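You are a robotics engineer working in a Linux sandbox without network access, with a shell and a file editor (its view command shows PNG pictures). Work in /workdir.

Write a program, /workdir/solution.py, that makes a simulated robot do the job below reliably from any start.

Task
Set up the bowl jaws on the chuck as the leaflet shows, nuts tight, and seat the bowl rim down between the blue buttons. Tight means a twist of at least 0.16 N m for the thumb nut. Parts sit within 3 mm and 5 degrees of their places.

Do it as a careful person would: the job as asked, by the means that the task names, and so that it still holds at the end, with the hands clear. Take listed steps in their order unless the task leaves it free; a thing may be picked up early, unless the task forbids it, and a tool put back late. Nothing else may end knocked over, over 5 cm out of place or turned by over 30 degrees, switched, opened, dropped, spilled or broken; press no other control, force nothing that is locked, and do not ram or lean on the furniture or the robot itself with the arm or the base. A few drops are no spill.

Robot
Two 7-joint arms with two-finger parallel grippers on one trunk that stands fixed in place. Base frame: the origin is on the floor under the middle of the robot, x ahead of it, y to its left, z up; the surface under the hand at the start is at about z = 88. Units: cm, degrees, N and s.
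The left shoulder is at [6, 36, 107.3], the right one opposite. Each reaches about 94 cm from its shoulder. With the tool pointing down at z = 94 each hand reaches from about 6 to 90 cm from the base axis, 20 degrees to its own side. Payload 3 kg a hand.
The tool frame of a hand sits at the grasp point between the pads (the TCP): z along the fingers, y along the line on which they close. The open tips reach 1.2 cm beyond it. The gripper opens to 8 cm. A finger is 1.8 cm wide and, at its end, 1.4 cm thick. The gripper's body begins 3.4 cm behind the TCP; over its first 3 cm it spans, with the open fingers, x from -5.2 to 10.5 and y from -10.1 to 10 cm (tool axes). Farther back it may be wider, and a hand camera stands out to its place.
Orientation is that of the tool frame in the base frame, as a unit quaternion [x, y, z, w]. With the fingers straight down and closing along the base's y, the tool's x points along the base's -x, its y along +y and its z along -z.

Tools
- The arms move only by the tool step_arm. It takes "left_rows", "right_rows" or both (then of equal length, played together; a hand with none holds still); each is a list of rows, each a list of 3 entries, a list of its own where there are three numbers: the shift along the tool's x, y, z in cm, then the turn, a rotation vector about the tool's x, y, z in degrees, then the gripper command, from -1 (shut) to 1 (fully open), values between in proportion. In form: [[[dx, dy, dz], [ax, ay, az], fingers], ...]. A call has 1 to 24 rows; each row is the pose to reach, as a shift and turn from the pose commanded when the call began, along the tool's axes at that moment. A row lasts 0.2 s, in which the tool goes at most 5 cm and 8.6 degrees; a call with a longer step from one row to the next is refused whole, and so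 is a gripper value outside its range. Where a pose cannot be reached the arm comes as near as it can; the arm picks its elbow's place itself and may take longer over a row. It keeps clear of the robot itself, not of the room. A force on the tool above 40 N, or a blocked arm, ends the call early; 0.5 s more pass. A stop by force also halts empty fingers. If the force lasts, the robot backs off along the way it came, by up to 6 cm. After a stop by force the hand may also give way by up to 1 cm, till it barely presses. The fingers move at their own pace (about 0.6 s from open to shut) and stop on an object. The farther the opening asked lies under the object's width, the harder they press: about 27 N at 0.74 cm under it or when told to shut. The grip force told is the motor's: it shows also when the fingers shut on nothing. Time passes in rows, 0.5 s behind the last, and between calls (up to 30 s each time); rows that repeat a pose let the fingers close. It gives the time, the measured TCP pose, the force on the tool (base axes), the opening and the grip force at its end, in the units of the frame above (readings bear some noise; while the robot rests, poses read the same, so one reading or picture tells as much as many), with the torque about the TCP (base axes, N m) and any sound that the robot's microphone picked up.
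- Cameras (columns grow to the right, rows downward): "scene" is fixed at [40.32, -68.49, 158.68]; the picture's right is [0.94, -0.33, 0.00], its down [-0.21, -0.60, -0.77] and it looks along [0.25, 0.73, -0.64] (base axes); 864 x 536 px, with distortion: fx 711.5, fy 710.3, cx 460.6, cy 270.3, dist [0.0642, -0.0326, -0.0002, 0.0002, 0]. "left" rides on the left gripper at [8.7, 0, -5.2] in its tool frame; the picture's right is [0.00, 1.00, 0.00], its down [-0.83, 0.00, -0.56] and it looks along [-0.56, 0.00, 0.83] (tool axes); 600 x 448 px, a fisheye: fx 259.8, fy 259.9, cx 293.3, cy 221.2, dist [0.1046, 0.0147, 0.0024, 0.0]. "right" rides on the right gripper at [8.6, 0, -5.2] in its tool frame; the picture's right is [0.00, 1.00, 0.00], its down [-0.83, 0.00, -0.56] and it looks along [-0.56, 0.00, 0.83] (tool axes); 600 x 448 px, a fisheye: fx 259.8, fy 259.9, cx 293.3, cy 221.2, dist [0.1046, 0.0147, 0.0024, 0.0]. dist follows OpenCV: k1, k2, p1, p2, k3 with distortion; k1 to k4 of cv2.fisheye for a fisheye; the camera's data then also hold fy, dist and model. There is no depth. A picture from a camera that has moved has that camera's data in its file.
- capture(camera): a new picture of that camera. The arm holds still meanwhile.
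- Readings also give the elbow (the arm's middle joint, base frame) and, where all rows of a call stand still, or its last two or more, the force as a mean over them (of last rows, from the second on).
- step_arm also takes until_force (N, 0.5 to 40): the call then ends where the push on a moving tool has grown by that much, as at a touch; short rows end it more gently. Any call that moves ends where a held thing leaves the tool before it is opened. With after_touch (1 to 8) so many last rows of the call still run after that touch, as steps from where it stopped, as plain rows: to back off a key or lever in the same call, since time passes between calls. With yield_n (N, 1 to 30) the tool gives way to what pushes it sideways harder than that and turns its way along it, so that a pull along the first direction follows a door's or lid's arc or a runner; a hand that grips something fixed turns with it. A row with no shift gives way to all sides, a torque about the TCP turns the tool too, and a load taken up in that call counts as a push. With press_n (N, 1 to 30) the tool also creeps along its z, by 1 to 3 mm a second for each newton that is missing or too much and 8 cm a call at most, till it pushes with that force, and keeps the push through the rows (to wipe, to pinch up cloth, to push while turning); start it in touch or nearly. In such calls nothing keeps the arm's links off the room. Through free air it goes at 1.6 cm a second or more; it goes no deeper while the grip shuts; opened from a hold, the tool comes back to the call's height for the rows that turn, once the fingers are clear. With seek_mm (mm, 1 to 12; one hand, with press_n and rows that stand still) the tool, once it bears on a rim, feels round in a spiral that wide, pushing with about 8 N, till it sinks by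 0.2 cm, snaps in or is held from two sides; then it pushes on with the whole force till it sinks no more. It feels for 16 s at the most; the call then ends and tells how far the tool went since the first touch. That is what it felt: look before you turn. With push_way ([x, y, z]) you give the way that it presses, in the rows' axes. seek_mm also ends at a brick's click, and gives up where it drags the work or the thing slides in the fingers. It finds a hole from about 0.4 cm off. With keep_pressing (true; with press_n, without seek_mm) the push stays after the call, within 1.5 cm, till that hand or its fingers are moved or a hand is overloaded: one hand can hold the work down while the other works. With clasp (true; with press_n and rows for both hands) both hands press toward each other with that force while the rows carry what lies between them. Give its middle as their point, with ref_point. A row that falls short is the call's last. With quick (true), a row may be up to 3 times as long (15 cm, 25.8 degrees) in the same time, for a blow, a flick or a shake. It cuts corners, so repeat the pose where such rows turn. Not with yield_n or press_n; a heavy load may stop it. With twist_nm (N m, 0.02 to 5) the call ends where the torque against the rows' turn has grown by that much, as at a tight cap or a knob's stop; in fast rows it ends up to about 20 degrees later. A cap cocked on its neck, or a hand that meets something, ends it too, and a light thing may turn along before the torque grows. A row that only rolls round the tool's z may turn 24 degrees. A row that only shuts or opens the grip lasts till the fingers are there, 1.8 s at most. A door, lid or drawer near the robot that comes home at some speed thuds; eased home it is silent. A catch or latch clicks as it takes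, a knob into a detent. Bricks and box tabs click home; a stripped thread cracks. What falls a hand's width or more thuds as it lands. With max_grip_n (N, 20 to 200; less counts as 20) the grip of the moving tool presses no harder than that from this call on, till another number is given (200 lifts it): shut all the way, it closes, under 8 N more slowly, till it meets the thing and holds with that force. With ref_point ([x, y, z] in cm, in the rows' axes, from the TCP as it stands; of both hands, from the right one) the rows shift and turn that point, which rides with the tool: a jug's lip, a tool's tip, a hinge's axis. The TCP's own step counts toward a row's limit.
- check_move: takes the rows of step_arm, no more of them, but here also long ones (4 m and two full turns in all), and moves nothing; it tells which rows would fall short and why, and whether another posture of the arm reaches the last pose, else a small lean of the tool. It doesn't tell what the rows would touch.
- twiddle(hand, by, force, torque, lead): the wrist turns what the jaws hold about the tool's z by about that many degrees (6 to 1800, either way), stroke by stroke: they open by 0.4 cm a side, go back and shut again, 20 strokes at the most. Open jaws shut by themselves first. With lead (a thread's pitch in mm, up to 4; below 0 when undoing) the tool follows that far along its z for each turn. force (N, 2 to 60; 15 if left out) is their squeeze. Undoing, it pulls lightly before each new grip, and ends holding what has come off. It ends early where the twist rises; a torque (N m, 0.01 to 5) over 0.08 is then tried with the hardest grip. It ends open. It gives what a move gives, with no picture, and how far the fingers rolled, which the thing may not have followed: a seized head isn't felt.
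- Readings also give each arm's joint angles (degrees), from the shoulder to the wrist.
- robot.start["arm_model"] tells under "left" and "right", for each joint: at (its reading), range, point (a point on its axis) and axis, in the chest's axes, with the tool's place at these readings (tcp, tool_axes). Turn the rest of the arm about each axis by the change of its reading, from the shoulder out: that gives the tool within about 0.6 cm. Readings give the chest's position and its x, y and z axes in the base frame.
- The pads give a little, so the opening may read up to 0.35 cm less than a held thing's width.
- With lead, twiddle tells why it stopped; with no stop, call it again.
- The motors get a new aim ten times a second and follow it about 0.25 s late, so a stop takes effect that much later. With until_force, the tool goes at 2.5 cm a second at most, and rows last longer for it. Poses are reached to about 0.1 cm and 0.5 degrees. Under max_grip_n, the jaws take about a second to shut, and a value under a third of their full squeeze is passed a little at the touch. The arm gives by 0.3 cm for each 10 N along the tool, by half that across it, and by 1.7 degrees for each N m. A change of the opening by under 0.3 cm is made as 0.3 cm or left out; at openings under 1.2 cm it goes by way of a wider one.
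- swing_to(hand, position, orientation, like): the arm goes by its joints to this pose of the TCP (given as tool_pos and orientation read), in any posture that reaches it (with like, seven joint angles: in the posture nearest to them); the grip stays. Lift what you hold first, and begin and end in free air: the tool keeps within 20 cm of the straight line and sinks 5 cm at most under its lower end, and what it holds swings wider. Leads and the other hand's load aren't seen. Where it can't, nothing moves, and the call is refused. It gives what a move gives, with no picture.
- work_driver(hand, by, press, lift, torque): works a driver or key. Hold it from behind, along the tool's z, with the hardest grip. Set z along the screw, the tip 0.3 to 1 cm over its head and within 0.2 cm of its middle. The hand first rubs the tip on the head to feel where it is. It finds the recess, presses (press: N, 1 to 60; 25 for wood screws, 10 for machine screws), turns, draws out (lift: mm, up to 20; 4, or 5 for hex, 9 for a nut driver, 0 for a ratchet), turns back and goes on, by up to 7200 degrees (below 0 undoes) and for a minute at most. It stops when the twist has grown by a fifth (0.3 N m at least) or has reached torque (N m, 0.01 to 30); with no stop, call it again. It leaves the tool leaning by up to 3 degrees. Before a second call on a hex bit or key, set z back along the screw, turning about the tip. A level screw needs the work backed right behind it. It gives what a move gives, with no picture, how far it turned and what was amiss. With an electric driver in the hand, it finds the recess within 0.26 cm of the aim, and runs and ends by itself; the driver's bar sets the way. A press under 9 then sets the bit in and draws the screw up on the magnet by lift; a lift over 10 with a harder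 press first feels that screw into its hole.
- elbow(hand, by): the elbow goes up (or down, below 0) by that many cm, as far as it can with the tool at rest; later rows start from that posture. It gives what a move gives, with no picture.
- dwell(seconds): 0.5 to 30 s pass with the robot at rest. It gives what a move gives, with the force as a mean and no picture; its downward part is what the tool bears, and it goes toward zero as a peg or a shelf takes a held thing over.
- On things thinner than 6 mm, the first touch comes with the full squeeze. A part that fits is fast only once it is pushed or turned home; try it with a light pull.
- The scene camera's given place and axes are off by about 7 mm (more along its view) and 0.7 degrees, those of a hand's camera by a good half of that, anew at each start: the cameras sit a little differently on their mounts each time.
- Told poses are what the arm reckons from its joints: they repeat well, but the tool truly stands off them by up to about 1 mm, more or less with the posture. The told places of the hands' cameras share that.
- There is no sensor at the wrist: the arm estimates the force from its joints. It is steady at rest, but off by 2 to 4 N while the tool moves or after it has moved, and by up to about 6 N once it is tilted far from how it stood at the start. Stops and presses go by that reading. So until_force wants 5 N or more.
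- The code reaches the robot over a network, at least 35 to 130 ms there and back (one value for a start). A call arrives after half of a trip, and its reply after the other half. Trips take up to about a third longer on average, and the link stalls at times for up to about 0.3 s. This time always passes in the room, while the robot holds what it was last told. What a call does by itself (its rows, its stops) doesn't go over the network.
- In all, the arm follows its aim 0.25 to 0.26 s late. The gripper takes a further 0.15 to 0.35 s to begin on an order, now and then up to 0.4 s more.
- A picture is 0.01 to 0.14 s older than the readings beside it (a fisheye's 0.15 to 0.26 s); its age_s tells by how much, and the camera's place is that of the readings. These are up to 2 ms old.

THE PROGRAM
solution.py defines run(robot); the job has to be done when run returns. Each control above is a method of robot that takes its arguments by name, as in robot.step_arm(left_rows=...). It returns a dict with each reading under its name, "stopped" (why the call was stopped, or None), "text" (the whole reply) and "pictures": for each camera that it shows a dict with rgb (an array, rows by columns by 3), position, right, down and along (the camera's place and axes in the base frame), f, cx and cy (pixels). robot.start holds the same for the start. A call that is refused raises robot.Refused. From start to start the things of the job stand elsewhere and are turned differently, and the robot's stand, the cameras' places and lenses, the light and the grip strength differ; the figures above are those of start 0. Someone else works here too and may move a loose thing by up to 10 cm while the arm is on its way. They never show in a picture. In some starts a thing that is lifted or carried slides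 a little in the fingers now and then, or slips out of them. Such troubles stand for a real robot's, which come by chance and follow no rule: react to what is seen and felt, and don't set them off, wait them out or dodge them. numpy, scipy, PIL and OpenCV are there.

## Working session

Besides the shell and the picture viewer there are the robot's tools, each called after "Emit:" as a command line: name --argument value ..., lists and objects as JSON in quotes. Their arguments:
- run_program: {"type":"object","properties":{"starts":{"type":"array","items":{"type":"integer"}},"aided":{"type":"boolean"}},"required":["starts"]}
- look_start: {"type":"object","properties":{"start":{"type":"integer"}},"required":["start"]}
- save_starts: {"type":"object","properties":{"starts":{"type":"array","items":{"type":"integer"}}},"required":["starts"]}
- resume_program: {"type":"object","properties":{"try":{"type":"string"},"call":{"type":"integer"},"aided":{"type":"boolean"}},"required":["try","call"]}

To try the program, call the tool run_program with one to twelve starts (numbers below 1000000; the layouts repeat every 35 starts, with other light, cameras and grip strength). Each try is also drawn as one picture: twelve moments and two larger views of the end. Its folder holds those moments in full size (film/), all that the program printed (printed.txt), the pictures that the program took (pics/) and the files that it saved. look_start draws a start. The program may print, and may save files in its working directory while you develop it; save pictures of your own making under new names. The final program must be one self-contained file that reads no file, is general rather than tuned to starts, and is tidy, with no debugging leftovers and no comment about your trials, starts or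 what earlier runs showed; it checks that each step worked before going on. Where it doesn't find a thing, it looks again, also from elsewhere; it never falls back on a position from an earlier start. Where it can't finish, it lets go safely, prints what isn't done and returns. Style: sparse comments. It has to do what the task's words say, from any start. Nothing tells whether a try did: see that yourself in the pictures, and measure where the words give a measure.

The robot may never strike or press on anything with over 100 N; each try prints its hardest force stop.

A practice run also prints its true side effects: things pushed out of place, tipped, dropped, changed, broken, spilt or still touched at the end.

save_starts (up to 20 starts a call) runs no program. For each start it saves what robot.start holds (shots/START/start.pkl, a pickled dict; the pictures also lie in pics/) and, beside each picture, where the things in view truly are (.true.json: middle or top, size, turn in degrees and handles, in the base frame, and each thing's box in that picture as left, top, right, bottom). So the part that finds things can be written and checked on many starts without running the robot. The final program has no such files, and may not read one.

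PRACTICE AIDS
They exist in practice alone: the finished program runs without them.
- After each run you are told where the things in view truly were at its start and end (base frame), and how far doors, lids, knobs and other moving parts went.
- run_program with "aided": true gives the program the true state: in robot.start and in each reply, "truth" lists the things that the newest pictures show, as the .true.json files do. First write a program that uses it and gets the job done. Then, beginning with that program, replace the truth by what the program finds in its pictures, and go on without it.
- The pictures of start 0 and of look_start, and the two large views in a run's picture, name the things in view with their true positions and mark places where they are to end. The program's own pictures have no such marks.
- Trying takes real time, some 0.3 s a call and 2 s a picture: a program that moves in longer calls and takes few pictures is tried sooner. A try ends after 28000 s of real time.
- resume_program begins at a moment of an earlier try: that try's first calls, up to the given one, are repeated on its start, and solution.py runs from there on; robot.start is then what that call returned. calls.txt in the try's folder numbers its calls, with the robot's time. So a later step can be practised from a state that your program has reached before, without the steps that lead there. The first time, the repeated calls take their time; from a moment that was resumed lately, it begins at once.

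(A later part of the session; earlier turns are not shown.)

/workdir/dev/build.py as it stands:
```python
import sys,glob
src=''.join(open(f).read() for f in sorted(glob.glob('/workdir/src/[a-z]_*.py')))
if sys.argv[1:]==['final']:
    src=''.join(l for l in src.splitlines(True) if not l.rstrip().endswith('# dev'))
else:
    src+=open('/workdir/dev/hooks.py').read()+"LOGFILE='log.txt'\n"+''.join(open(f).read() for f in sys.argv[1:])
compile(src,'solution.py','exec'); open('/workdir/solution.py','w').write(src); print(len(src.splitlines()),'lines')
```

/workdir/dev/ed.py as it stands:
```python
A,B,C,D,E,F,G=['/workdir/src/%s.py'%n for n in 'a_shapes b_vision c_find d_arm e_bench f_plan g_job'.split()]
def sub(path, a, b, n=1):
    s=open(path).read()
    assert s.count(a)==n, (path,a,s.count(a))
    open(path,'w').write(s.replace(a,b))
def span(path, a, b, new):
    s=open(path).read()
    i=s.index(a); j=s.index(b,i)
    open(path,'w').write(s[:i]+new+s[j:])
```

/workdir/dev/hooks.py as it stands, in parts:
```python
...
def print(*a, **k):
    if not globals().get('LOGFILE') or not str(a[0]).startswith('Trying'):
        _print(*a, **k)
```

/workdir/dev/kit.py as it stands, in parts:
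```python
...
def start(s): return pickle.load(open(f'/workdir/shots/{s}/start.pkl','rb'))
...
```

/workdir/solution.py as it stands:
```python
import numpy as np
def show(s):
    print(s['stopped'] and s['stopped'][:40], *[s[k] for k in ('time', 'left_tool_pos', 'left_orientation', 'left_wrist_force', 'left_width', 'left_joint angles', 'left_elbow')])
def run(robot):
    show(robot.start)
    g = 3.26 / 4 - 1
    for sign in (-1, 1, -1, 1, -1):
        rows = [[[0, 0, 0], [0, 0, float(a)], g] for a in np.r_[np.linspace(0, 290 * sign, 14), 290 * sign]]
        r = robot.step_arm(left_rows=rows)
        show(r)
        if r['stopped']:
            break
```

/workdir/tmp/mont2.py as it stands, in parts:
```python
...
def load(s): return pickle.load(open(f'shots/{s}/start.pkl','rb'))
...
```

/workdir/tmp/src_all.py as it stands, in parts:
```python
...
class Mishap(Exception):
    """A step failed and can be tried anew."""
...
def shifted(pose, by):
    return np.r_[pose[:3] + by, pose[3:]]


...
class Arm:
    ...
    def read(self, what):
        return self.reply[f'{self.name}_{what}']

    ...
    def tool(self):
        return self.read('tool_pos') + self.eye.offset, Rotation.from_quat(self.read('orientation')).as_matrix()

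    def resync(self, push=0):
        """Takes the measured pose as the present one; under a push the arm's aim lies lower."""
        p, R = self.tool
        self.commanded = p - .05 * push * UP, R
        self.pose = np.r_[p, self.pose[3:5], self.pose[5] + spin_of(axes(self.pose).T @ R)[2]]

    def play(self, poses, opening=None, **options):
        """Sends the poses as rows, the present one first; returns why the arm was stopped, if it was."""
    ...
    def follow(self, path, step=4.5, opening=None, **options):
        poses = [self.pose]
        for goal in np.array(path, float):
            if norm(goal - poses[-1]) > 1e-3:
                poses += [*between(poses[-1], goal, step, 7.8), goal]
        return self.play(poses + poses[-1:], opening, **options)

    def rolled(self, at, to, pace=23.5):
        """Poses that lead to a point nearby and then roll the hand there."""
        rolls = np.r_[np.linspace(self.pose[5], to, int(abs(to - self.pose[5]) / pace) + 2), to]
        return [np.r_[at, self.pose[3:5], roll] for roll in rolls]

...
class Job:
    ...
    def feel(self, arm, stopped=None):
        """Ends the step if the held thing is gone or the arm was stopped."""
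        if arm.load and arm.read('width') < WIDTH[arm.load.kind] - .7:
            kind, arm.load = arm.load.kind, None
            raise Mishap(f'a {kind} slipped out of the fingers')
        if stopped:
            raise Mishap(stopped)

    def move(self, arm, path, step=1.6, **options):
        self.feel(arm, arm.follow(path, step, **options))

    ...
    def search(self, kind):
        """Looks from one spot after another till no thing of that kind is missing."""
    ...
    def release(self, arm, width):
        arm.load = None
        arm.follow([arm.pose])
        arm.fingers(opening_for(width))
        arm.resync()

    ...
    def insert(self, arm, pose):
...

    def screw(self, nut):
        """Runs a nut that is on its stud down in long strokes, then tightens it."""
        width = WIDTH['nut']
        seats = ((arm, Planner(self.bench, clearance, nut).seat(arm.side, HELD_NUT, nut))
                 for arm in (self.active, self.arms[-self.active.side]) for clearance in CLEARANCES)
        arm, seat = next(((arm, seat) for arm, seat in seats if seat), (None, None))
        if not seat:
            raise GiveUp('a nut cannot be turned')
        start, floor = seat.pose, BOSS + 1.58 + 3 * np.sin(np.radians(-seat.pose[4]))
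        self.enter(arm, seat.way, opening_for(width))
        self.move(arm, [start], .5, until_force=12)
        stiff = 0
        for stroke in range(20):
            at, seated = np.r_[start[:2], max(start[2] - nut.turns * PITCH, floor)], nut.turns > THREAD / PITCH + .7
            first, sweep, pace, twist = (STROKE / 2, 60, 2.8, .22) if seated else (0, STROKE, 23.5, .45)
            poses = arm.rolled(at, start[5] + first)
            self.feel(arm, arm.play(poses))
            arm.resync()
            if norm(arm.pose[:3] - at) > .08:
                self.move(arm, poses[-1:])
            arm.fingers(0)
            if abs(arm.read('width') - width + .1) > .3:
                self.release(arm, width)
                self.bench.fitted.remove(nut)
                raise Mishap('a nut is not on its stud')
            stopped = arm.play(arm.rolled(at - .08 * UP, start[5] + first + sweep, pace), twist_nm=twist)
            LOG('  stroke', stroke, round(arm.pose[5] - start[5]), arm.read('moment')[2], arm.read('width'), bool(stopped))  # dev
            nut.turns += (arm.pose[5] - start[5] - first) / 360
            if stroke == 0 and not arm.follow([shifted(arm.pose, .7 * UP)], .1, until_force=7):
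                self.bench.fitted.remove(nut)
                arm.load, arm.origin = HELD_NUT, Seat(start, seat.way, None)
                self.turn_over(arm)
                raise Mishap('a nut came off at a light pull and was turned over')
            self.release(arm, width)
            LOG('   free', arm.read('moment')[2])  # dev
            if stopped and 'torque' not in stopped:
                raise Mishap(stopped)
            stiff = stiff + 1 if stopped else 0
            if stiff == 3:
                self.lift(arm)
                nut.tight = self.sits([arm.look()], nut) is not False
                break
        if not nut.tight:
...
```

```bash
cd /workdir && python - <<'E'
import sys; sys.path.insert(0,'dev')
from ed import *
sub(G,'''            poses = arm.rolled(at, start[5] + first)
            self.feel(arm, arm.play(poses))
            arm.resync()
            if norm(arm.pose[:3] - at) > .08:
                self.move(arm, poses[-1:])
''','''            self.feel(arm, arm.play(arm.rolled(at + .3 * UP, start[5] + first)))
            arm.resync()
            self.move(arm, [np.r_[at, start[3:5], start[5] + first]])
''')
sub(G,'''            if stroke == 0 and not arm.follow([shifted(arm.pose, .7 * UP)], .1, until_force=7):
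''','''            if stroke == 0 and self.comes_off(arm):
''')
sub(G,'''                raise Mishap('a nut came off at a light pull and was turned over')
            self.release(arm, width)
''','''                raise Mishap('a nut came off at a light pull and was turned over')
            self.release(arm, width + .5)
''')
sub(G,'''    def screw(self, nut):''','''    def comes_off(self, arm):
        """Whether the gripped nut follows a light upward pull."""
        top = shifted(arm.pose, 1.3 * UP)
        return not arm.follow([top], .1, until_force=7) and arm.tool[0][2] > top[2] - .4

    def screw(self, nut):''')
E
python dev/build.py
```

```text
1510 lines
```

Emit:
run_program --starts '[181,154]'

```text
start 181: the program ran to its end; ended at 1500 s after 749 calls; force stops 0; side effects: none; picture: runs/036_start181/film.png
truly, at the start (base frame, cm): flat jaw middle [67.1, 41.3, 89.0], turned -68.0 degrees; flat jaw middle [67.3, 24.7, 89.0], turned -104.0 degrees; flat jaw middle [87.1, 40.0, 89.0], turned -94.0 degrees; flat jaw middle [91.2, 26.6, 89.0], turned -96.0 degrees; jaw button middle [64.0, -10.2, 90.0], turned -176.0 degrees; jaw button middle [64.4, -14.9, 90.0], turned -176.0 degrees; jaw button middle [64.7, -19.7, 90.0], turned -176.0 degrees; jaw button middle [65.1, -24.5, 90.0], turned -176.0 degrees; jaw button middle [68.8, -9.8, 90.0], turned -176.0 degrees; jaw button middle [69.2, -14.6, 90.0], turned -176.0 degrees; jaw button middle [69.5, -19.4, 90.0], turned -176.0 degrees; jaw button middle [69.9, -24.2, 90.0], turned -176.0 degrees; upturned cherry bowl middle [82.3, -15.0, 91.6], turned 174.0 degrees; thumb nut middle [66.0, -30.1, 88.6], turned 146.0 degrees; thumb nut middle [78.0, -36.2, 88.6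], turned -123.0 degrees; thumb nut middle [84.2, -32.6, 88.6], turned -170.0 degrees
truly, at the end (base frame, cm): flat jaw middle [81.9, 4.9, 97.9], turned -1.0 degrees; flat jaw middle [75.6, -1.3, 97.9], turned -90.0 degrees; flat jaw middle [69.3, 4.9, 97.9], turned -179.0 degrees; flat jaw middle [75.6, 11.2, 97.9], turned 90.0 degrees; jaw button middle [67.7, 1.6, 98.2], turned -170.0 degrees; jaw button middle [67.6, 8.2, 98.2], turned -145.0 degrees; jaw button middle [72.3, 12.9, 98.2], turned -151.0 degrees; jaw button middle [72.4, -3.1, 98.2], turned 166.0 degrees; jaw button middle [78.9, -3.0, 98.2], turned -72.0 degrees; jaw button middle [83.5, 1.6, 98.2], turned -130.0 degrees; upturned cherry bowl middle [75.6, 4.9, 101.3], turned 138.0 degrees
Jaws, nuts, buttons and bowl are in place.

start 154: the program ran to its end; ended at 1391 s after 676 calls; force stops 0; side effects: none; picture: runs/036_start154/film.png
truly, at the start (base frame, cm): flat jaw middle [63.1, 41.9, 89.0], turned -96.0 degrees; flat jaw middle [62.2, 26.3, 89.0], turned -115.0 degrees; flat jaw middle [90.6, 41.7, 89.0], turned -91.0 degrees; flat jaw middle [82.8, 25.9, 89.0], turned -95.0 degrees; jaw button middle [60.0, -6.7, 90.0], turned 171.0 degrees; jaw button middle [59.3, -11.5, 90.0], turned 171.0 degrees; jaw button middle [58.5, -16.2, 90.0], turned 171.0 degrees; jaw button middle [57.8, -20.9, 90.0], turned 171.0 degrees; jaw button middle [64.7, -7.4, 90.0], turned 171.0 degrees; jaw button middle [64.0, -12.2, 90.0], turned 171.0 degrees; jaw button middle [63.3, -16.9, 90.0], turned 171.0 degrees; jaw button middle [62.6, -21.7, 90.0], turned 171.0 degrees; upturned cherry bowl middle [77.1, -19.0, 91.6], turned 180.0 degrees; thumb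 nut middle [67.1, -35.6, 88.6], turned -40.0 degrees; thumb nut middle [60.7, -34.4, 88.6], turned -149.0 degrees; thumb nut middle [66.9, -30.3, 88.6], turned 162.0 degrees
truly, at the end (base frame, cm): flat jaw middle [70.6, 11.3, 97.9], turned 89.0 degrees; flat jaw middle [76.9, 5.0, 97.9], turned 0.0 degrees; flat jaw middle [64.3, 5.0, 97.9], turned 180.0 degrees; flat jaw middle [70.6, -1.4, 97.9], turned -90.0 degrees; jaw button middle [62.7, 1.8, 98.2], turned -149.0 degrees; jaw button middle [62.8, 8.3, 98.2], turned -145.0 degrees; jaw button middle [67.4, 13.0, 98.2], turned -164.0 degrees; jaw button middle [67.4, -3.0, 98.2], turned -156.0 degrees; jaw button middle [73.9, -3.0, 98.2], turned 173.0 degrees; jaw button middle [78.6, 1.7, 98.2], turned -169.0 degrees; upturned cherry bowl middle [70.7, 5.0, 101.3], turned -73.0 degrees
Jaws, nuts, buttons and bowl are in place.
```

```bash
cd /workdir && python dev/sum.py 036; python - <<'E'
import glob,re
for f in sorted(glob.glob('runs/036*/log.txt')):
    L=open(f).read().split('\n'); out=[]
    for i,l in enumerate(L):
        if l.strip().startswith('stroke 0 ') and 'until_force' in L[i+1]:
            n=L[i+1]; e=re.search(r'err \[(.*?)\]',n)[1].split(); r=re.search(r'row (\d+)',n)
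            out.append(f"row{r and r[1]}/e{e[2]}")
    print(f[5:-8],' '.join(out))
    s=''
    for l in L:
        w=l.split()
        if w[:1]==['stroke']:
            s+=('\n  ' if w[1]=='0' else ' ')+f'{w[2]}°/{w[3]}{"*" if w[5]=="True" else ""}'
        if w[:1]==['free']: s+=f'({w[1]})'
    print(s)
E
grep -n "sits nut" runs/036_*/log.txt | cut -c1-140 | tail -4
```

```text
036_start154 [a jaw moved] ja> n10 n10 n10 n10
036_start181 ja> ja> n10 n12 nu> [a nut slipped] n10 nu> n10
036_start154 row8/e-1.35 row7/e-1.14 row8/e-1.32 row7/e-1.31

  290°/-0.04(0.06) 290°/0.15(0.15) 290°/0.11(0.11) 290°/0.13(0.11) 290°/0.05(0.03) 290°/0.06(0.0) 290°/0.11(0.09) 290°/0.19(0.19) 154°/0.26*(0.12) 151°/0.11*(0.07) 154°/0.23*(-0.02)
  290°/-0.07(-0.01) 290°/0.12(0.07) 290°/0.15(0.08) 290°/0.06(0.08) 290°/0.13(0.08) 290°/0.24(0.17) 290°/-0.04(0.01) 290°/0.05(0.04) 147°/0.19*(0.17) 182°/0.37*(0.2) 191°/0.22*(0.2)
  290°/0.24(0.22) 290°/0.04(0.06) 290°/-0.03(0.11) 290°/-0.01(0.05) 290°/-0.05(-0.01) 290°/0.03(0.14) 290°/0.25(0.17) 290°/0.16(0.12) 156°/0.04*(0.1) 155°/0.04*(0.11) 154°/-0.1*(0.02)
  290°/0.13(0.13) 290°/0.24(0.25) 290°/0.19(0.17) 290°/0.13(0.15) 290°/0.14(0.1) 290°/0.13(0.11) 290°/0.11(0.1) 290°/0.22(0.12) 155°/0.01*(0.14) 156°/-0.01*(0.06) 155°/0.07*(0.19)
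036_start181 row6/e-1.33 row7/e-1.36 row7/e-1.32 row7/e-1.38

  290°/0.07(0.0) 290°/0.03(-0.07) 290°/0.1(0.03) 290°/0.15(0.13) 290°/0.05(0.04) 290°/0.07(-0.03) 289°/0.11*(0.06) 290°/-0.16(-0.05) 161°/0.12*(0.1) 162°/0.04*(0.11) 161°/0.07*(0.0)
  290°/0.06(0.09) 290°/-0.05(-0.03) 290°/0.09(0.08) 290°/0.03(-0.08) 290°/0.0(0.01) 290°/-0.02(-0.04) 290°/0.18(0.04) 58°/0.28*(0.09) 17°/0.13*(0.04) 290°/0.15(0.0) 148°/0.11*(0.15) 150°/0.23*(0.05) 150°/0.12*(-0.01)
  290°/-0.02(0.02) 290°/-0.01(-0.11) 290°/-0.04(0.05) 290°/-0.03(0.02) 290°/-0.06(-0.1) 290°/-0.13(-0.1) 290°/-0.1(-0.03) 290°/-0.05(-0.05) 157°/-0.22*(-0.05) 158°/0.07*(-0.01) 159°/-0.07*(-0.04)
  290°/-0.04(0.02) 290°/-0.08(-0.13) 290°/-0.1(-0.09) 290°/-0.09(-0.09) 290°/-0.06(-0.08) 290°/0.02(0.03) 258°/0.32*(-0.08) 290°/-0.25(-0.07) 165°/-0.13*(-0.08) 164°/-0.22*(-0.07) 164°/-0.03*(0.06)
runs/036_start181/log.txt:759:  sits nut p=[75.68  0.58 98.89] yaw=0.0 lean=0.0 s=0.82 [ 0.   -0.02 -0.01]
runs/036_start181/log.txt:760:  sits nut p=[71.36  4.89 98.86] yaw=0.0 lean=0.0 s=0.74 [-0.02 -0.01 -0.04]
runs/036_start181/log.txt:761:  sits nut p=[79.98  4.88 98.89] yaw=0.0 lean=0.0 s=0.84 [ 0.   -0.01 -0.01]
runs/036_start181/log.txt:762:  sits nut p=[75.69  9.21 98.87] yaw=0.0 lean=0.0 s=0.80 [ 0.    0.01 -0.03]
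```

```bash
cd /workdir && python dev/build.py final && cp solution.py tmp/final_037.py && md5sum solution.py && diff tmp/final_032.py solution.py; awk 'length>120' solution.py | wc -l; grep -n "LOG\|DUMP\|SHOW\|open(" solution.py | head
```

```text
1462 lines
2d0c7f1ee79cc48cdd5a8745efd39975  solution.py
1343a1344,1348
>     def comes_off(self, arm):
>         """Whether the gripped nut follows a light upward pull."""
>         top = shifted(arm.pose, 1.3 * UP)
>         return not arm.follow([top], .1, until_force=7) and arm.tool[0][2] > top[2] - .4
> 
1359,1360c1364
<             poses = arm.rolled(at, start[5] + first)
<             self.feel(arm, arm.play(poses))
---
>             self.feel(arm, arm.play(arm.rolled(at + .3 * UP, start[5] + first)))
1362,1363c1366
<             if norm(arm.pose[:3] - at) > .08:
<                 self.move(arm, poses[-1:])
---
>             self.move(arm, [np.r_[at, start[3:5], start[5] + first]])
1371c1374
<             if stroke == 0 and not arm.follow([shifted(arm.pose, .7 * UP)], .1, until_force=7):
---
>             if stroke == 0 and self.comes_off(arm):
1376c1379
<             self.release(arm, width)
---
>             self.release(arm, width + .5)
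0
```

Emit:
run_program --starts '[160,162,164,165,166,168,169,170,171,172,173,174]'

```text
start 160: the program ran to its end; ended at 1481 s after 740 calls; force stops 0; side effects: none; picture: runs/037_start160/film.png
truly, at the start (base frame, cm): flat jaw middle [63.0, 40.8, 89.0], turned -80.0 degrees; flat jaw middle [62.3, 24.8, 89.0], turned -68.0 degrees; flat jaw middle [91.9, 40.2, 89.0], turned -80.0 degrees; flat jaw middle [82.1, 26.4, 89.0], turned -90.0 degrees; jaw button middle [57.2, -13.1, 90.0], turned 178.0 degrees; jaw button middle [57.0, -17.9, 90.0], turned 178.0 degrees; jaw button middle [56.8, -22.7, 90.0], turned 178.0 degrees; jaw button middle [56.6, -27.5, 90.0], turned 178.0 degrees; jaw button middle [62.0, -13.3, 90.0], turned 178.0 degrees; jaw button middle [61.8, -18.1, 90.0], turned 178.0 degrees; jaw button middle [61.6, -22.8, 90.0], turned 178.0 degrees; jaw button middle [61.4, -27.6, 90.0], turned 178.0 degrees; upturned cherry bowl middle [76.4, -14.0, 91.6], turned 174.0 degrees; thumb nut middle [72.6, -36.7, 88.6], turned 155.0 degrees; thumb nut middle [63.6, -35.9, 88.6], turned -177.0 degrees; thumb nut middle [76.0, -31.2, 88.6], turned 70.0 degrees
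truly, at the end (base frame, cm): flat jaw middle [70.6, 11.2, 97.9], turned 90.0 degrees; flat jaw middle [76.9, 4.9, 97.9], turned 0.0 degrees; flat jaw middle [64.3, 5.0, 97.9], turned 179.0 degrees; flat jaw middle [70.6, -1.3, 97.9], turned -90.0 degrees; jaw button middle [62.6, 1.7, 98.2], turned -178.0 degrees; jaw button middle [62.6, 8.3, 98.2], turned -154.0 degrees; jaw button middle [67.3, 12.9, 98.2], turned -162.0 degrees; jaw button middle [73.9, 12.8, 98.2], turned -162.0 degrees; jaw button middle [67.3, -3.0, 98.2], turned -179.0 degrees; jaw button middle [73.9, -3.0, 98.2], turned -129.0 degrees; jaw button middle [78.5, 1.6, 98.2], turned -153.0 degrees; jaw button middle [78.5, 8.2, 98.2], turned -164.0 degrees; upturned cherry bowl middle [70.6, 4.9, 101.3], turned -179.0 degrees
Trying again: a jaw slipped out of the fingers.
Jaws, nuts, buttons and bowl are in place.

start 162: the program ran to its end; ended at 1299 s after 655 calls; force stops 0; side effects: none; picture: runs/037_start162/film.png
truly, at the start (base frame, cm): flat jaw middle [63.4, 35.8, 89.0], turned -104.0 degrees; flat jaw middle [61.4, 20.7, 89.0], turned -87.0 degrees; flat jaw middle [83.9, 36.3, 89.0], turned -81.0 degrees; flat jaw middle [80.2, 21.5, 89.0], turned -88.0 degrees; jaw button middle [57.7, -8.1, 90.0], turned 175.0 degrees; jaw button middle [57.3, -12.9, 90.0], turned 175.0 degrees; jaw button middle [56.9, -17.7, 90.0], turned 175.0 degrees; jaw button middle [56.6, -22.5, 90.0], turned 175.0 degrees; jaw button middle [62.5, -8.5, 90.0], turned 175.0 degrees; jaw button middle [62.1, -13.3, 90.0], turned 175.0 degrees; jaw button middle [61.7, -18.1, 90.0], turned 175.0 degrees; jaw button middle [61.3, -22.9, 90.0], turned 175.0 degrees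; upturned cherry bowl middle [75.4, -20.3, 91.6], turned -170.0 degrees; thumb nut middle [62.3, -36.4, 88.6], turned -170.0 degrees; thumb nut middle [67.6, -33.1, 88.6], turned 171.0 degrees; thumb nut middle [71.5, -41.4, 88.6], turned 95.0 degrees
truly, at the end (base frame, cm): flat jaw middle [70.6, -6.4, 97.9], turned -90.0 degrees; flat jaw middle [76.9, 0.0, 97.9], turned 0.0 degrees; flat jaw middle [64.3, 0.0, 97.9], turned 180.0 degrees; flat jaw middle [70.6, 6.3, 97.9], turned 89.0 degrees; jaw button middle [62.6, -3.3, 98.2], turned -145.0 degrees; jaw button middle [62.7, 3.3, 98.2], turned -146.0 degrees; jaw button middle [67.3, 8.0, 98.2], turned -144.0 degrees; jaw button middle [73.9, 7.9, 98.2], turned -123.0 degrees; jaw button middle [67.3, -8.0, 98.2], turned 179.0 degrees; jaw button middle [73.9, -8.0, 98.2], turned 142.0 degrees; jaw button middle [78.5, -3.3, 98.2], turned -81.0 degrees; jaw button middle [78.5, 3.3, 98.2], turned 170.0 degrees; upturned cherry bowl middle [70.6, 0.0, 101.3], turned -155.0 degrees; thumb nut middle [74.9, 0.0, 99.5], turned 5.0 degrees; thumb nut middle [70.6, -4.3, 99.5], turned -6.0 degrees; thumb nut middle [70.6, 4.3, 99.5], turned -93.0 degrees
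Jaws, nuts, buttons and bowl are in place.

start 164: the program ran to its end; ended at 1335 s after 648 calls; force stops 0; side effects: none; picture: runs/037_start164/film.png
truly, at the start (base frame, cm): flat jaw middle [63.5, 35.5, 89.0], turned -105.0 degrees; flat jaw middle [63.2, 17.9, 89.0], turned -105.0 degrees; flat jaw middle [91.5, 35.8, 89.0], turned -76.0 degrees; flat jaw middle [82.1, 21.3, 89.0], turned -88.0 degrees; jaw button middle [59.1, -12.9, 90.0], turned 177.0 degrees; jaw button middle [58.8, -17.6, 90.0], turned 177.0 degrees; jaw button middle [58.6, -22.4, 90.0], turned 177.0 degrees; jaw button middle [58.3, -27.2, 90.0], turned 177.0 degrees; jaw button middle [63.9, -13.1, 90.0], turned 177.0 degrees; jaw button middle [63.6, -17.9, 90.0], turned 177.0 degrees; jaw button middle [63.3, -22.7, 90.0], turned 177.0 degrees; jaw button middle [63.1, -27.5, 90.0], turned 177.0 degrees; upturned cherry bowl middle [76.2, -17.9, 91.6], turned -176.0 degrees; thumb nut middle [67.6, -35.4, 88.6], turned 171.0 degrees; thumb nut middle [63.0, -39.2, 88.6], turned -159.0 degrees; thumb nut middle [83.4, -32.2, 88.6], turned -156.0 degrees
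truly, at the end (base frame, cm): flat jaw middle [70.6, 6.3, 97.9], turned 90.0 degrees; flat jaw middle [76.9, 0.0, 97.9], turned 0.0 degrees; flat jaw middle [64.3, 0.0, 97.9], turned 180.0 degrees; flat jaw middle [70.6, -6.3, 97.9], turned -90.0 degrees; jaw button middle [62.6, -3.3, 98.2], turned -177.0 degrees; jaw button middle [62.6, 3.3, 98.2], turned -144.0 degrees; jaw button middle [67.3, 7.9, 98.2], turned -153.0 degrees; jaw button middle [67.3, -8.0, 98.2], turned -178.0 degrees; jaw button middle [73.9, -8.0, 98.2], turned 144.0 degrees; jaw button middle [78.5, -3.3, 98.2], turned -69.0 degrees; jaw button middle [78.5, 3.2, 98.2], turned -35.0 degrees; upturned cherry bowl middle [70.6, 0.1, 101.3], turned -172.0 degrees
Jaws, nuts, buttons and bowl are in place.

start 165: the program ran to its end; ended at 1387 s after 668 calls; force stops 0; side effects: none; picture: runs/037_start165/film.png
truly, at the start (base frame, cm): flat jaw middle [63.6, 39.9, 89.0], turned -99.0 degrees; flat jaw middle [64.1, 21.3, 89.0], turned 88.0 degrees; flat jaw middle [85.3, 40.5, 89.0], turned -98.0 degrees; flat jaw middle [87.4, 27.2, 89.0], turned -90.0 degrees; jaw button middle [59.8, -8.4, 90.0], turned 178.0 degrees; jaw button middle [59.6, -13.2, 90.0], turned 178.0 degrees; jaw button middle [59.4, -17.9, 90.0], turned 178.0 degrees; jaw button middle [59.2, -22.7, 90.0], turned 178.0 degrees; jaw button middle [64.6, -8.6, 90.0], turned 178.0 degrees; jaw button middle [64.4, -13.4, 90.0], turned 178.0 degrees; jaw button middle [64.2, -18.2, 90.0], turned 178.0 degrees; jaw button middle [64.0, -23.0, 90.0], turned 178.0 degrees; upturned cherry bowl middle [77.5, -19.5, 91.6], turned -176.0 degrees; thumb nut middle [60.8, -28.3, 88.6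], turned -16.0 degrees; thumb nut middle [70.4, -34.7, 88.6], turned -164.0 degrees; thumb nut middle [77.8, -33.4, 88.6], turned -164.0 degrees
truly, at the end (base frame, cm): flat jaw middle [76.9, 5.0, 97.9], turned 0.0 degrees; flat jaw middle [64.3, 5.0, 97.9], turned -180.0 degrees; flat jaw middle [70.6, 11.3, 97.9], turned 89.0 degrees; flat jaw middle [70.6, -1.3, 97.9], turned -90.0 degrees; jaw button middle [62.7, 1.7, 98.2], turned 177.0 degrees; jaw button middle [62.7, 8.3, 98.2], turned -143.0 degrees; jaw button middle [67.4, 13.0, 98.2], turned -148.0 degrees; jaw button middle [67.4, -2.9, 98.2], turned -149.0 degrees; jaw button middle [73.9, -3.0, 98.2], turned 149.0 degrees; jaw button middle [78.5, 1.7, 98.2], turned -163.0 degrees; jaw button middle [78.6, 8.3, 98.2], turned -153.0 degrees; upturned cherry bowl middle [70.6, 5.0, 101.3], turned -69.0 degrees
Trying again: a jaw slipped out of the fingers.
Jaws, nuts, buttons and bowl are in place.

start 166: the program ran to its end; ended at 1449 s after 694 calls; force stops 0; side effects: none; picture: runs/037_start166/film.png
truly, at the start (base frame, cm): flat jaw middle [61.6, 40.7, 89.0], turned -94.0 degrees; flat jaw middle [62.9, 22.7, 89.0], turned -114.0 degrees; flat jaw middle [89.2, 39.5, 89.0], turned -98.0 degrees; flat jaw middle [83.4, 23.9, 89.0], turned -105.0 degrees; jaw button middle [57.1, -13.3, 90.0], turned 174.0 degrees; jaw button middle [56.6, -18.1, 90.0], turned 174.0 degrees; jaw button middle [56.0, -22.9, 90.0], turned 174.0 degrees; jaw button middle [55.5, -27.7, 90.0], turned 174.0 degrees; jaw button middle [61.8, -13.9, 90.0], turned 174.0 degrees; jaw button middle [61.3, -18.6, 90.0], turned 174.0 degrees; jaw button middle [60.8, -23.4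, 90.0], turned 174.0 degrees; jaw button middle [60.3, -28.2, 90.0], turned 174.0 degrees; upturned cherry bowl middle [76.0, -16.2, 91.6], turned -172.0 degrees; thumb nut middle [62.3, -35.0, 88.6], turned -165.0 degrees; thumb nut middle [69.5, -35.1, 88.6], turned 175.0 degrees; thumb nut middle [67.2, -29.6, 88.6], turned 143.0 degrees
truly, at the end (base frame, cm): flat jaw middle [76.9, 5.0, 97.9], turned 1.0 degrees; flat jaw middle [70.6, 11.3, 97.9], turned 89.0 degrees; flat jaw middle [64.3, 5.0, 97.9], turned 180.0 degrees; flat jaw middle [70.6, -1.3, 97.9], turned -89.0 degrees; jaw button middle [62.6, 1.7, 98.2], turned 177.0 degrees; jaw button middle [62.6, 8.3, 98.2], turned -158.0 degrees; jaw button middle [67.4, 13.0, 98.2], turned -152.0 degrees; jaw button middle [74.0, 12.9, 98.2], turned -165.0 degrees; jaw button middle [67.3, -3.0, 98.2], turned 178.0 degrees; jaw button middle [73.9, -2.9, 98.2], turned -121.0 degrees; jaw button middle [78.6, 1.8, 98.2], turned -157.0 degrees; jaw button middle [78.5, 8.3, 98.2], turned -175.0 degrees; upturned cherry bowl middle [70.6, 5.0, 101.3], turned -164.0 degrees
Trying again: a nut slipped out of the fingers.
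Jaws, nuts, buttons and bowl are in place.

start 168: the program ran to its end; ended at 1275 s after 639 calls; force stops 0; side effects: none; picture: runs/037_start168/film.png
truly, at the start (base frame, cm): flat jaw middle [64.2, 34.5, 89.0], turned -88.0 degrees; flat jaw middle [63.6, 16.6, 89.0], turned -74.0 degrees; flat jaw middle [89.0, 37.4, 89.0], turned -85.0 degrees; flat jaw middle [83.4, 21.6, 89.0], turned -88.0 degrees; jaw button middle [56.6, -14.3, 90.0], turned 171.0 degrees; jaw button middle [55.9, -19.0, 90.0], turned 171.0 degrees; jaw button middle [55.2, -23.7, 90.0], turned 171.0 degrees; jaw button middle [54.5, -28.5, 90.0], turned 171.0 degrees; jaw button middle [61.4, -15.0, 90.0], turned 171.0 degrees; jaw button middle [60.6, -19.7, 90.0], turned 171.0 degrees; jaw button middle [59.9, -24.5, 90.0], turned 171.0 degrees; jaw button middle [59.2, -29.2, 90.0], turned 171.0 degrees; upturned cherry bowl middle [74.1, -18.4, 91.6], turned -79.0 degrees; thumb nut middle [54.8, -36.1, 88.6], turned -171.0 degrees; thumb nut middle [65.1, -40.1, 88.6], turned 159.0 degrees; thumb nut middle [67.4, -31.6, 88.6], turned 63.0 degrees
truly, at the end (base frame, cm): flat jaw middle [70.6, 6.3, 97.9], turned 90.0 degrees; flat jaw middle [76.9, 0.0, 97.9], turned 0.0 degrees; flat jaw middle [64.3, 0.0, 97.9], turned 179.0 degrees; flat jaw middle [70.6, -6.3, 97.9], turned -90.0 degrees; jaw button middle [62.6, -3.3, 98.2], turned 176.0 degrees; jaw button middle [62.7, 3.3, 98.2], turned -149.0 degrees; jaw button middle [67.3, 7.9, 98.2], turned -159.0 degrees; jaw button middle [73.9, 7.9, 98.2], turned -62.0 degrees; jaw button middle [67.3, -8.0, 98.2], turned -179.0 degrees; jaw button middle [73.9, -8.0, 98.2], turned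 -161.0 degrees; jaw button middle [78.5, -3.3, 98.2], turned -73.0 degrees; jaw button middle [78.6, 3.3, 98.2], turned -179.0 degrees; upturned cherry bowl middle [70.7, -0.1, 101.3], turned -64.0 degrees; thumb nut middle [74.9, 0.0, 99.5], turned -17.0 degrees; thumb nut middle [70.6, 4.3, 99.5], turned -28.0 degrees; thumb nut middle [66.3, 0.0, 99.5], turned 36.0 degrees
Jaws, nuts, buttons and bowl are in place.

start 169: the program ran to its end; ended at 1501 s after 692 calls; force stops 0; side effects: none; picture: runs/037_start169/film.png
truly, at the start (base frame, cm): flat jaw middle [62.0, 39.9, 89.0], turned -91.0 degrees; flat jaw middle [61.2, 24.5, 89.0], turned -99.0 degrees; flat jaw middle [80.4, 40.4, 89.0], turned -79.0 degrees; flat jaw middle [85.5, 25.2, 89.0], turned -81.0 degrees; jaw button middle [60.4, -5.9, 90.0], turned 173.0 degrees; jaw button middle [59.8, -10.7, 90.0], turned 173.0 degrees; jaw button middle [59.2, -15.4, 90.0], turned 173.0 degrees; jaw button middle [58.6, -20.2, 90.0], turned 173.0 degrees; jaw button middle [65.2, -6.5, 90.0], turned 173.0 degrees; jaw button middle [64.6, -11.3, 90.0], turned 173.0 degrees; jaw button middle [64.0, -16.1, 90.0], turned 173.0 degrees; jaw button middle [63.4, -20.8, 90.0], turned 173.0 degrees; upturned cherry bowl middle [77.1, -16.6, 91.6], turned -178.0 degrees; thumb nut middle [61.7, -30.9, 88.6], turned 43.0 degrees; thumb nut middle [73.7, -29.0, 88.6], turned 158.0 degrees; thumb nut middle [91.8, -30.7, 88.6], turned 74.0 degrees
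truly, at the end (base frame, cm): flat jaw middle [70.6, 11.3, 97.9], turned 90.0 degrees; flat jaw middle [76.9, 5.1, 97.9], turned 1.0 degrees; flat jaw middle [70.6, -1.3, 97.9], turned -90.0 degrees; flat jaw middle [64.3, 5.0, 97.9], turned -180.0 degrees; jaw button middle [62.6, 1.7, 98.2], turned -89.0 degrees; jaw button middle [62.6, 8.2, 98.2], turned -154.0 degrees; jaw button middle [67.2, 12.9, 98.2], turned -164.0 degrees; jaw button middle [67.3, -3.0, 98.2], turned -22.0 degrees; jaw button middle [73.9, -2.9, 98.2], turned -172.0 degrees; jaw button middle [78.6, 1.9, 98.2], turned 142.0 degrees; jaw button middle [78.4, 8.4, 98.2], turned 156.0 degrees; upturned cherry bowl middle [70.6, 5.1, 101.3], turned -171.0 degrees
truly, parts that move: top far drawer unit drawer slides from 0 (shut) to 445 (open) mm: 0 at the start, 0 to 0 on the way, 0 at the end
Trying again: a button slipped out of the fingers.
Trying again: the fingers missed a button.
Jaws, nuts, buttons and bowl are in place.

start 170: the program ran to its end; ended at 1488 s after 719 calls; force stops 0; side effects: none; picture: runs/037_start170/film.png
truly, at the start (base frame, cm): flat jaw middle [63.5, 51.6, 89.0], turned -84.0 degrees; flat jaw middle [62.7, 32.7, 89.0], turned -180.0 degrees; flat jaw middle [84.7, 49.6, 89.0], turned -88.0 degrees; flat jaw middle [82.4, 35.7, 89.0], turned -87.0 degrees; jaw button middle [54.6, 2.9, 90.0], turned -169.0 degrees; jaw button middle [55.6, -1.8, 90.0], turned -169.0 degrees; jaw button middle [56.5, -6.5, 90.0], turned -169.0 degrees; jaw button middle [57.5, -11.3, 90.0], turned -169.0 degrees; jaw button middle [59.3, 3.8, 90.0], turned -169.0 degrees; jaw button middle [60.3, -0.9, 90.0], turned -169.0 degrees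; jaw button middle [61.2, -5.6, 90.0], turned -169.0 degrees; jaw button middle [62.2, -10.3, 90.0], turned -169.0 degrees; upturned cherry bowl middle [77.5, -2.5, 91.6], turned 171.0 degrees; thumb nut middle [68.1, -21.0, 88.6], turned -154.0 degrees; thumb nut middle [75.6, -17.6, 88.6], turned -144.0 degrees; thumb nut middle [76.6, -24.7, 88.6], turned 48.0 degrees
truly, at the end (base frame, cm): flat jaw middle [76.9, 15.0, 97.9], turned 1.0 degrees; flat jaw middle [70.6, 21.3, 97.9], turned 89.0 degrees; flat jaw middle [64.3, 15.0, 97.9], turned 179.0 degrees; flat jaw middle [70.6, 8.6, 97.9], turned -89.0 degrees; jaw button middle [62.6, 18.4, 98.2], turned 160.0 degrees; jaw button middle [73.9, 7.0, 98.2], turned -127.0 degrees; jaw button middle [78.6, 11.7, 98.2], turned -133.0 degrees; jaw button middle [78.5, 18.3, 98.2], turned -98.0 degrees; jaw button middle [62.6, 11.7, 98.2], turned -112.0 degrees; jaw button middle [67.3, 7.0, 98.2], turned 90.0 degrees; jaw button middle [67.4, 23.6, 98.6], turned -109.0 degrees; jaw button middle [74.0, 22.9, 98.2], turned -99.0 degrees; upturned cherry bowl middle [70.5, 15.1, 101.3], turned -59.0 degrees
Trying again: a bowl slipped out of the fingers.
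Stopped: no further button is in sight and within reach. Not fitted: 1 x button

start 171: the program ran to its end; ended at 1433 s after 695 calls; force stops 0; side effects: none; picture: runs/037_start171/film.png
truly, at the start (base frame, cm): flat jaw middle [63.1, 40.8, 89.0], turned -89.0 degrees; flat jaw middle [62.2, 20.2, 89.0], turned -62.0 degrees; flat jaw middle [83.6, 41.9, 89.0], turned -116.0 degrees; flat jaw middle [88.0, 26.4, 89.0], turned -87.0 degrees; jaw button middle [56.8, -10.3, 90.0], turned -165.0 degrees; jaw button middle [58.1, -15.0, 90.0], turned -165.0 degrees; jaw button middle [59.4, -19.6, 90.0], turned -165.0 degrees; jaw button middle [60.6, -24.2, 90.0], turned -165.0 degrees; jaw button middle [61.5, -9.1, 90.0], turned -165.0 degrees; jaw button middle [62.7, -13.7, 90.0], turned -165.0 degrees; jaw button middle [64.0, -18.3, 90.0], turned -165.0 degrees; jaw button middle [64.7, -26.9, 88.9], turned -166.0 degrees; upturned cherry bowl middle [77.1, -19.0, 91.6], turned 180.0 degrees; thumb nut middle [63.9, -31.5, 88.6], turned -170.0 degrees; thumb nut middle [68.0, -36.4, 88.6], turned 159.0 degrees; thumb nut middle [69.3, -30.9, 88.6], turned 125.0 degrees
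truly, at the end (base frame, cm): flat jaw middle [70.6, 11.3, 97.9], turned 89.0 degrees; flat jaw middle [76.9, 5.0, 97.9], turned -1.0 degrees; flat jaw middle [70.6, -1.3, 97.9], turned -89.0 degrees; flat jaw middle [64.3, 5.0, 97.9], turned 179.0 degrees; jaw button middle [73.9, -3.0, 98.2], turned -144.0 degrees; jaw button middle [62.6, 8.3, 98.2], turned -146.0 degrees; jaw button middle [67.3, -3.0, 98.2], turned -171.0 degrees; jaw button middle [62.6, 1.7, 98.2], turned -156.0 degrees; jaw button middle [78.5, 1.7, 98.2], turned -145.0 degrees; jaw button middle [67.3, 12.9, 98.2], turned -48.0 degrees; upturned cherry bowl middle [70.5, 4.9, 101.3], turned -71.0 degrees
Trying again: a nut is not where it was.
Jaws, nuts, buttons and bowl are in place.

start 172: the program ran to its end; ended at 1240 s after 587 calls; force stops 0; side effects: bj nut4 on the floor; picture: runs/037_start172/film.png
truly, at the start (base frame, cm): flat jaw middle [63.0, 45.7, 89.0], turned -92.0 degrees; flat jaw middle [61.4, 33.4, 89.0], turned -89.0 degrees; flat jaw middle [81.4, 44.5, 89.0], turned -80.0 degrees; flat jaw middle [85.5, 30.6, 89.0], turned -85.0 degrees; jaw button middle [55.2, -3.1, 90.0], turned 178.0 degrees; jaw button middle [55.0, -7.9, 90.0], turned 178.0 degrees; jaw button middle [54.8, -12.7, 90.0], turned 178.0 degrees; jaw button middle [54.6, -17.5, 90.0], turned 178.0 degrees; jaw button middle [60.0, -3.3, 90.0], turned 178.0 degrees; jaw button middle [59.8, -8.1, 90.0], turned 178.0 degrees; jaw button middle [59.6, -12.9, 90.0], turned 178.0 degrees; jaw button middle [59.4, -17.7, 90.0], turned 178.0 degrees; upturned cherry bowl middle [73.3, -8.7, 91.6], turned -164.0 degrees; thumb nut middle [64.4, -29.4, 88.6],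 turned 160.0 degrees; thumb nut middle [81.2, -21.6, 88.6], turned 160.0 degrees; thumb nut middle [79.5, -30.8, 88.6], turned -144.0 degrees
truly, at the end (base frame, cm): flat jaw middle [70.6, 16.3, 97.9], turned 90.0 degrees; flat jaw middle [76.9, 10.0, 97.9], turned 0.0 degrees; flat jaw middle [70.6, 3.6, 97.9], turned -90.0 degrees; flat jaw middle [64.3, 10.0, 97.9], turned -180.0 degrees; jaw button middle [55.2, -3.1, 90.0], turned 178.0 degrees; jaw button middle [55.0, -7.9, 90.0], turned 178.0 degrees; jaw button middle [54.8, -12.7, 90.0], turned 178.0 degrees; jaw button middle [54.6, -17.5, 90.0], turned 178.0 degrees; jaw button middle [60.0, -3.3, 90.0], turned 178.0 degrees; jaw button middle [59.8, -8.1, 90.0], turned 178.0 degrees; jaw button middle [59.6, -12.9, 90.0], turned 178.0 degrees; jaw button middle [59.4, -17.7, 90.0], turned 178.0 degrees; upturned cherry bowl middle [73.0, -14.7, 91.6], turned -165.0 degrees; thumb nut middle [70.6, 5.7, 99.5], turned -43.0 degrees; thumb nut middle [74.9, 10.0, 99.5], turned -128.0 degrees; thumb nut middle [66.3, 10.0, 99.5], turned 74.0 degrees
Trying again: a jaw slipped out of the fingers.
Trying again: a nut slipped out of the fingers.
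Stopped: no further nut is in sight and within reach. Not fitted: 1 x nut, 8 x button, 1 x bowl

start 173: the program ran to its end; ended at 1409 s after 696 calls; force stops 0; side effects: none; picture: runs/037_start173/film.png
truly, at the start (base frame, cm): flat jaw middle [64.2, 39.8, 89.0], turned -90.0 degrees; flat jaw middle [63.8, 25.6, 89.0], turned -80.0 degrees; flat jaw middle [93.0, 39.8, 89.0], turned -80.0 degrees; flat jaw middle [82.1, 26.4, 89.0], turned -90.0 degrees; jaw button middle [56.5, -14.7, 90.0], turned -177.0 degrees; jaw button middle [56.8, -19.5, 90.0], turned -177.0 degrees; jaw button middle [57.1, -24.3, 90.0], turned -177.0 degrees; jaw button middle [57.4, -29.1, 90.0], turned -177.0 degrees; jaw button middle [61.3, -14.4, 90.0], turned -177.0 degrees; jaw button middle [61.6, -19.2, 90.0], turned -177.0 degrees; jaw button middle [61.9, -24.0, 90.0], turned -177.0 degrees; jaw button middle [62.2, -28.8, 90.0], turned -177.0 degrees; upturned cherry bowl middle [77.1, -11.1, 91.6], turned 92.0 degrees; thumb nut middle [72.2, -23.5, 88.6], turned -125.0 degrees; thumb nut middle [70.9, -30.6, 88.6], turned -5.0 degrees; thumb nut middle [73.3, -36.8, 88.6], turned -170.0 degrees
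truly, at the end (base frame, cm): flat jaw middle [70.6, -1.4, 97.9], turned -90.0 degrees; flat jaw middle [76.9, 5.0, 97.9], turned 1.0 degrees; flat jaw middle [64.3, 5.0, 97.9], turned 180.0 degrees; flat jaw middle [70.6, 11.3, 97.9], turned 90.0 degrees; jaw button middle [62.7, 1.7, 98.2], turned 178.0 degrees; jaw button middle [62.7, 8.3, 98.2], turned -147.0 degrees; jaw button middle [67.4, 12.9, 98.2], turned -141.0 degrees; jaw button middle [67.4, -3.0, 98.2], turned -173.0 degrees; jaw button middle [74.0, -2.9, 98.2], turned -101.0 degrees; jaw button middle [78.6, 1.7, 98.2], turned -146.0 degrees; jaw button middle [78.5, 8.3, 98.2], turned -151.0 degrees; upturned cherry bowl middle [70.6, 5.0, 101.3], turned 90.0 degrees; button board middle [59.4, -21.7, 88.7], turned -86.0 degrees
Trying again: a jaw slipped out of the fingers.
Jaws, nuts, buttons and bowl are in place.

start 174: the program ran to its end; ended at 1774 s after 837 calls; force stops 0; side effects: none; picture: runs/037_start174/film.png
truly, at the start (base frame, cm): flat jaw middle [62.1, 44.7, 89.0], turned -100.0 degrees; flat jaw middle [63.7, 28.2, 89.0], turned -93.0 degrees; flat jaw middle [89.3, 46.3, 89.0], turned -77.0 degrees; flat jaw middle [90.7, 28.6, 89.0], turned -82.0 degrees; jaw button middle [55.5, -9.7, 90.0], turned 179.0 degrees; jaw button middle [55.4, -14.5, 90.0], turned 179.0 degrees; jaw button middle [55.3, -19.3, 90.0], turned 179.0 degrees; jaw button middle [55.3, -24.1, 90.0], turned 179.0 degrees; jaw button middle [60.3, -9.8, 90.0], turned 179.0 degrees; jaw button middle [60.2, -14.6, 90.0], turned 179.0 degrees; jaw button middle [60.1, -19.4, 90.0], turned 179.0 degrees; jaw button middle [60.1, -24.2, 90.0], turned 179.0 degrees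; upturned cherry bowl middle [76.0, -10.4, 91.6], turned 22.0 degrees; thumb nut middle [76.1, -31.1, 88.6], turned -166.0 degrees; thumb nut middle [69.5, -28.5, 88.6], turned -166.0 degrees; thumb nut middle [70.7, -23.9, 88.6], turned -153.0 degrees
truly, at the end (base frame, cm): flat jaw middle [76.9, 10.0, 97.9], turned 0.0 degrees; flat jaw middle [70.6, 16.3, 97.9], turned 90.0 degrees; flat jaw middle [64.3, 10.0, 97.9], turned -180.0 degrees; flat jaw middle [70.6, 3.7, 97.9], turned -89.0 degrees; jaw button middle [62.6, 6.7, 98.2], turned -107.0 degrees; jaw button middle [62.6, 13.3, 98.2], turned 154.0 degrees; jaw button middle [67.3, 18.0, 98.2], turned 106.0 degrees; jaw button middle [73.9, 18.0, 98.2], turned -121.0 degrees; jaw button middle [67.3, 2.0, 98.2], turned -179.0 degrees; jaw button middle [73.9, 2.0, 98.2], turned -142.0 degrees; jaw button middle [78.5, 6.7, 98.2], turned -139.0 degrees; jaw button middle [78.5, 13.3, 98.2], turned -83.0 degrees; upturned cherry bowl middle [70.6, 10.2, 101.3], turned 165.0 degrees
Trying again: a nut slipped out of the fingers.
Trying again: the arm fell short.
Trying again: a button is not where it was.
Trying again: stopped in row 7 (left hand): the force on the tool changed by as much as was asked; the command
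Trying again: stopped in row 7 (left hand): the force on the tool changed by as much as was asked; the command
Jaws, nuts, buttons and bowl are in place.
```

```bash
cd /workdir && cat > tmp/pl.py <<'E'
import json,glob,sys
d=sys.argv[1]; n=int(sys.argv[2])
fs=[f for f in sorted(glob.glob(f'/workdir/runs/{d}/pics/*.json')) if 'true' not in f]
for f in fs[-n:]:
    j=json.load(open(f)); print(f.split('/')[-1][:-5],[round(x) for x in j['position']],end=' | ')
print()
E
cat > tmp/mt.py <<'E'
import cv2,numpy as np,sys,glob
d=f'/workdir/runs/{sys.argv[1]}/pics/'; ims=[]
for n in sys.argv[2:]:
    f=glob.glob(d+n+'_*.png')[0]; im=cv2.imread(f)[20:400,50:550]; cv2.putText(im,f.split('/')[-1][:-4],(5,20),0,.7,(0,255,255),2); ims.append(im)
while len(ims)%3: ims.append(ims[0]*0)
cv2.imwrite('/workdir/tmp/z.png',np.vstack([np.hstack(ims[i:i+3]) for i in range(0,len(ims),3)]))
E
python tmp/pl.py 037_start170 32; python tmp/pl.py 037_start172 45
```

```text
631_left [54, 7, 100] | 639_left [67, 12, 106] | 645_left [67, 12, 106] | 649_left [46, 3, 100] | 656_left [55, 23, 107] | 662_left [55, 23, 106] | 666_left [53, -5, 99] | 674_left [64, 15, 106] | 680_left [64, 15, 107] | 684_left [61, 9, 103] | 691_left [59, 16, 110] | 697_left [59, 16, 110] | 700_left [70, 25, 111] | 702_left [62, 11, 111] | 707_right [71, -10, 102] | 715_right [65, 7, 111] | 727_right [65, 7, 111] | 729_right [65, 7, 111] | 737_right [71, -12, 115] | 740_right [70, -11, 102] | 746_right [62, -15, 113] | 750_left [81, 2, 105] | 757_left [64, 19, 115] | 763_left [64, 19, 114] | 767_left [70, 25, 112] | 769_left [62, 11, 112] | 770_left [62, 11, 112] | 772_left [70, 25, 112] | 774_left [62, 11, 112] | 776_left [60, 19, 116] | 777_left [60, 19, 116] | 780_left [75, 28, 116] | 
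395_right [73, -20, 100] | 409_left [49, 28, 98] | 417_left [73, 2, 108] | 513_left [71, 18, 108] | 519_right [76, -27, 98] | 523_right [76, -27, 98] | 539_left [55, 32, 98] | 545_left [55, 32, 109] | 547_left [70, 21, 111] | 549_left [62, 6, 111] | 551_left [54, 27, 115] | 553_left [70, 28, 115] | 556_left [73, 53, 115] | 559_right [54, -7, 115] | 561_right [70, -9, 115] | 565_right [73, -33, 115] | 568_left [60, 42, 115] | 570_left [68, 37, 115] | 572_left [44, 12, 107] | 574_left [79, 42, 107] | 578_left [75, 26, 107] | 582_right [60, -21, 115] | 584_right [68, -17, 115] | 586_right [43, 8, 107] | 588_right [79, -22, 107] | 592_right [75, -5, 107] | 593_right [75, -5, 107] | 596_left [70, 21, 111] | 598_left [62, 7, 111] | 602_right [54, -7, 115] | 605_right [70, -9, 115] | 609_right [73, -33, 115] | 612_left [54, 27, 115] | 614_left [70, 28, 115] | 616_left [73, 53, 115] | 619_right [60, -22, 115] | 621_right [68, -17, 115] | 623_right [44, 8, 107] | 625_right [80, -23, 107] | 630_right [75, -5, 107] | 633_left [60, 42, 115] | 635_left [68, 37, 115] | 637_left [44, 12, 107] | 640_left [79, 42, 107] | 643_left [75, 26, 107] | 
```

```bash
cd /workdir && python tmp/mt.py 037_start170 715 727 737 746 750 757 767 769 776
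```

```text
(no output)
```

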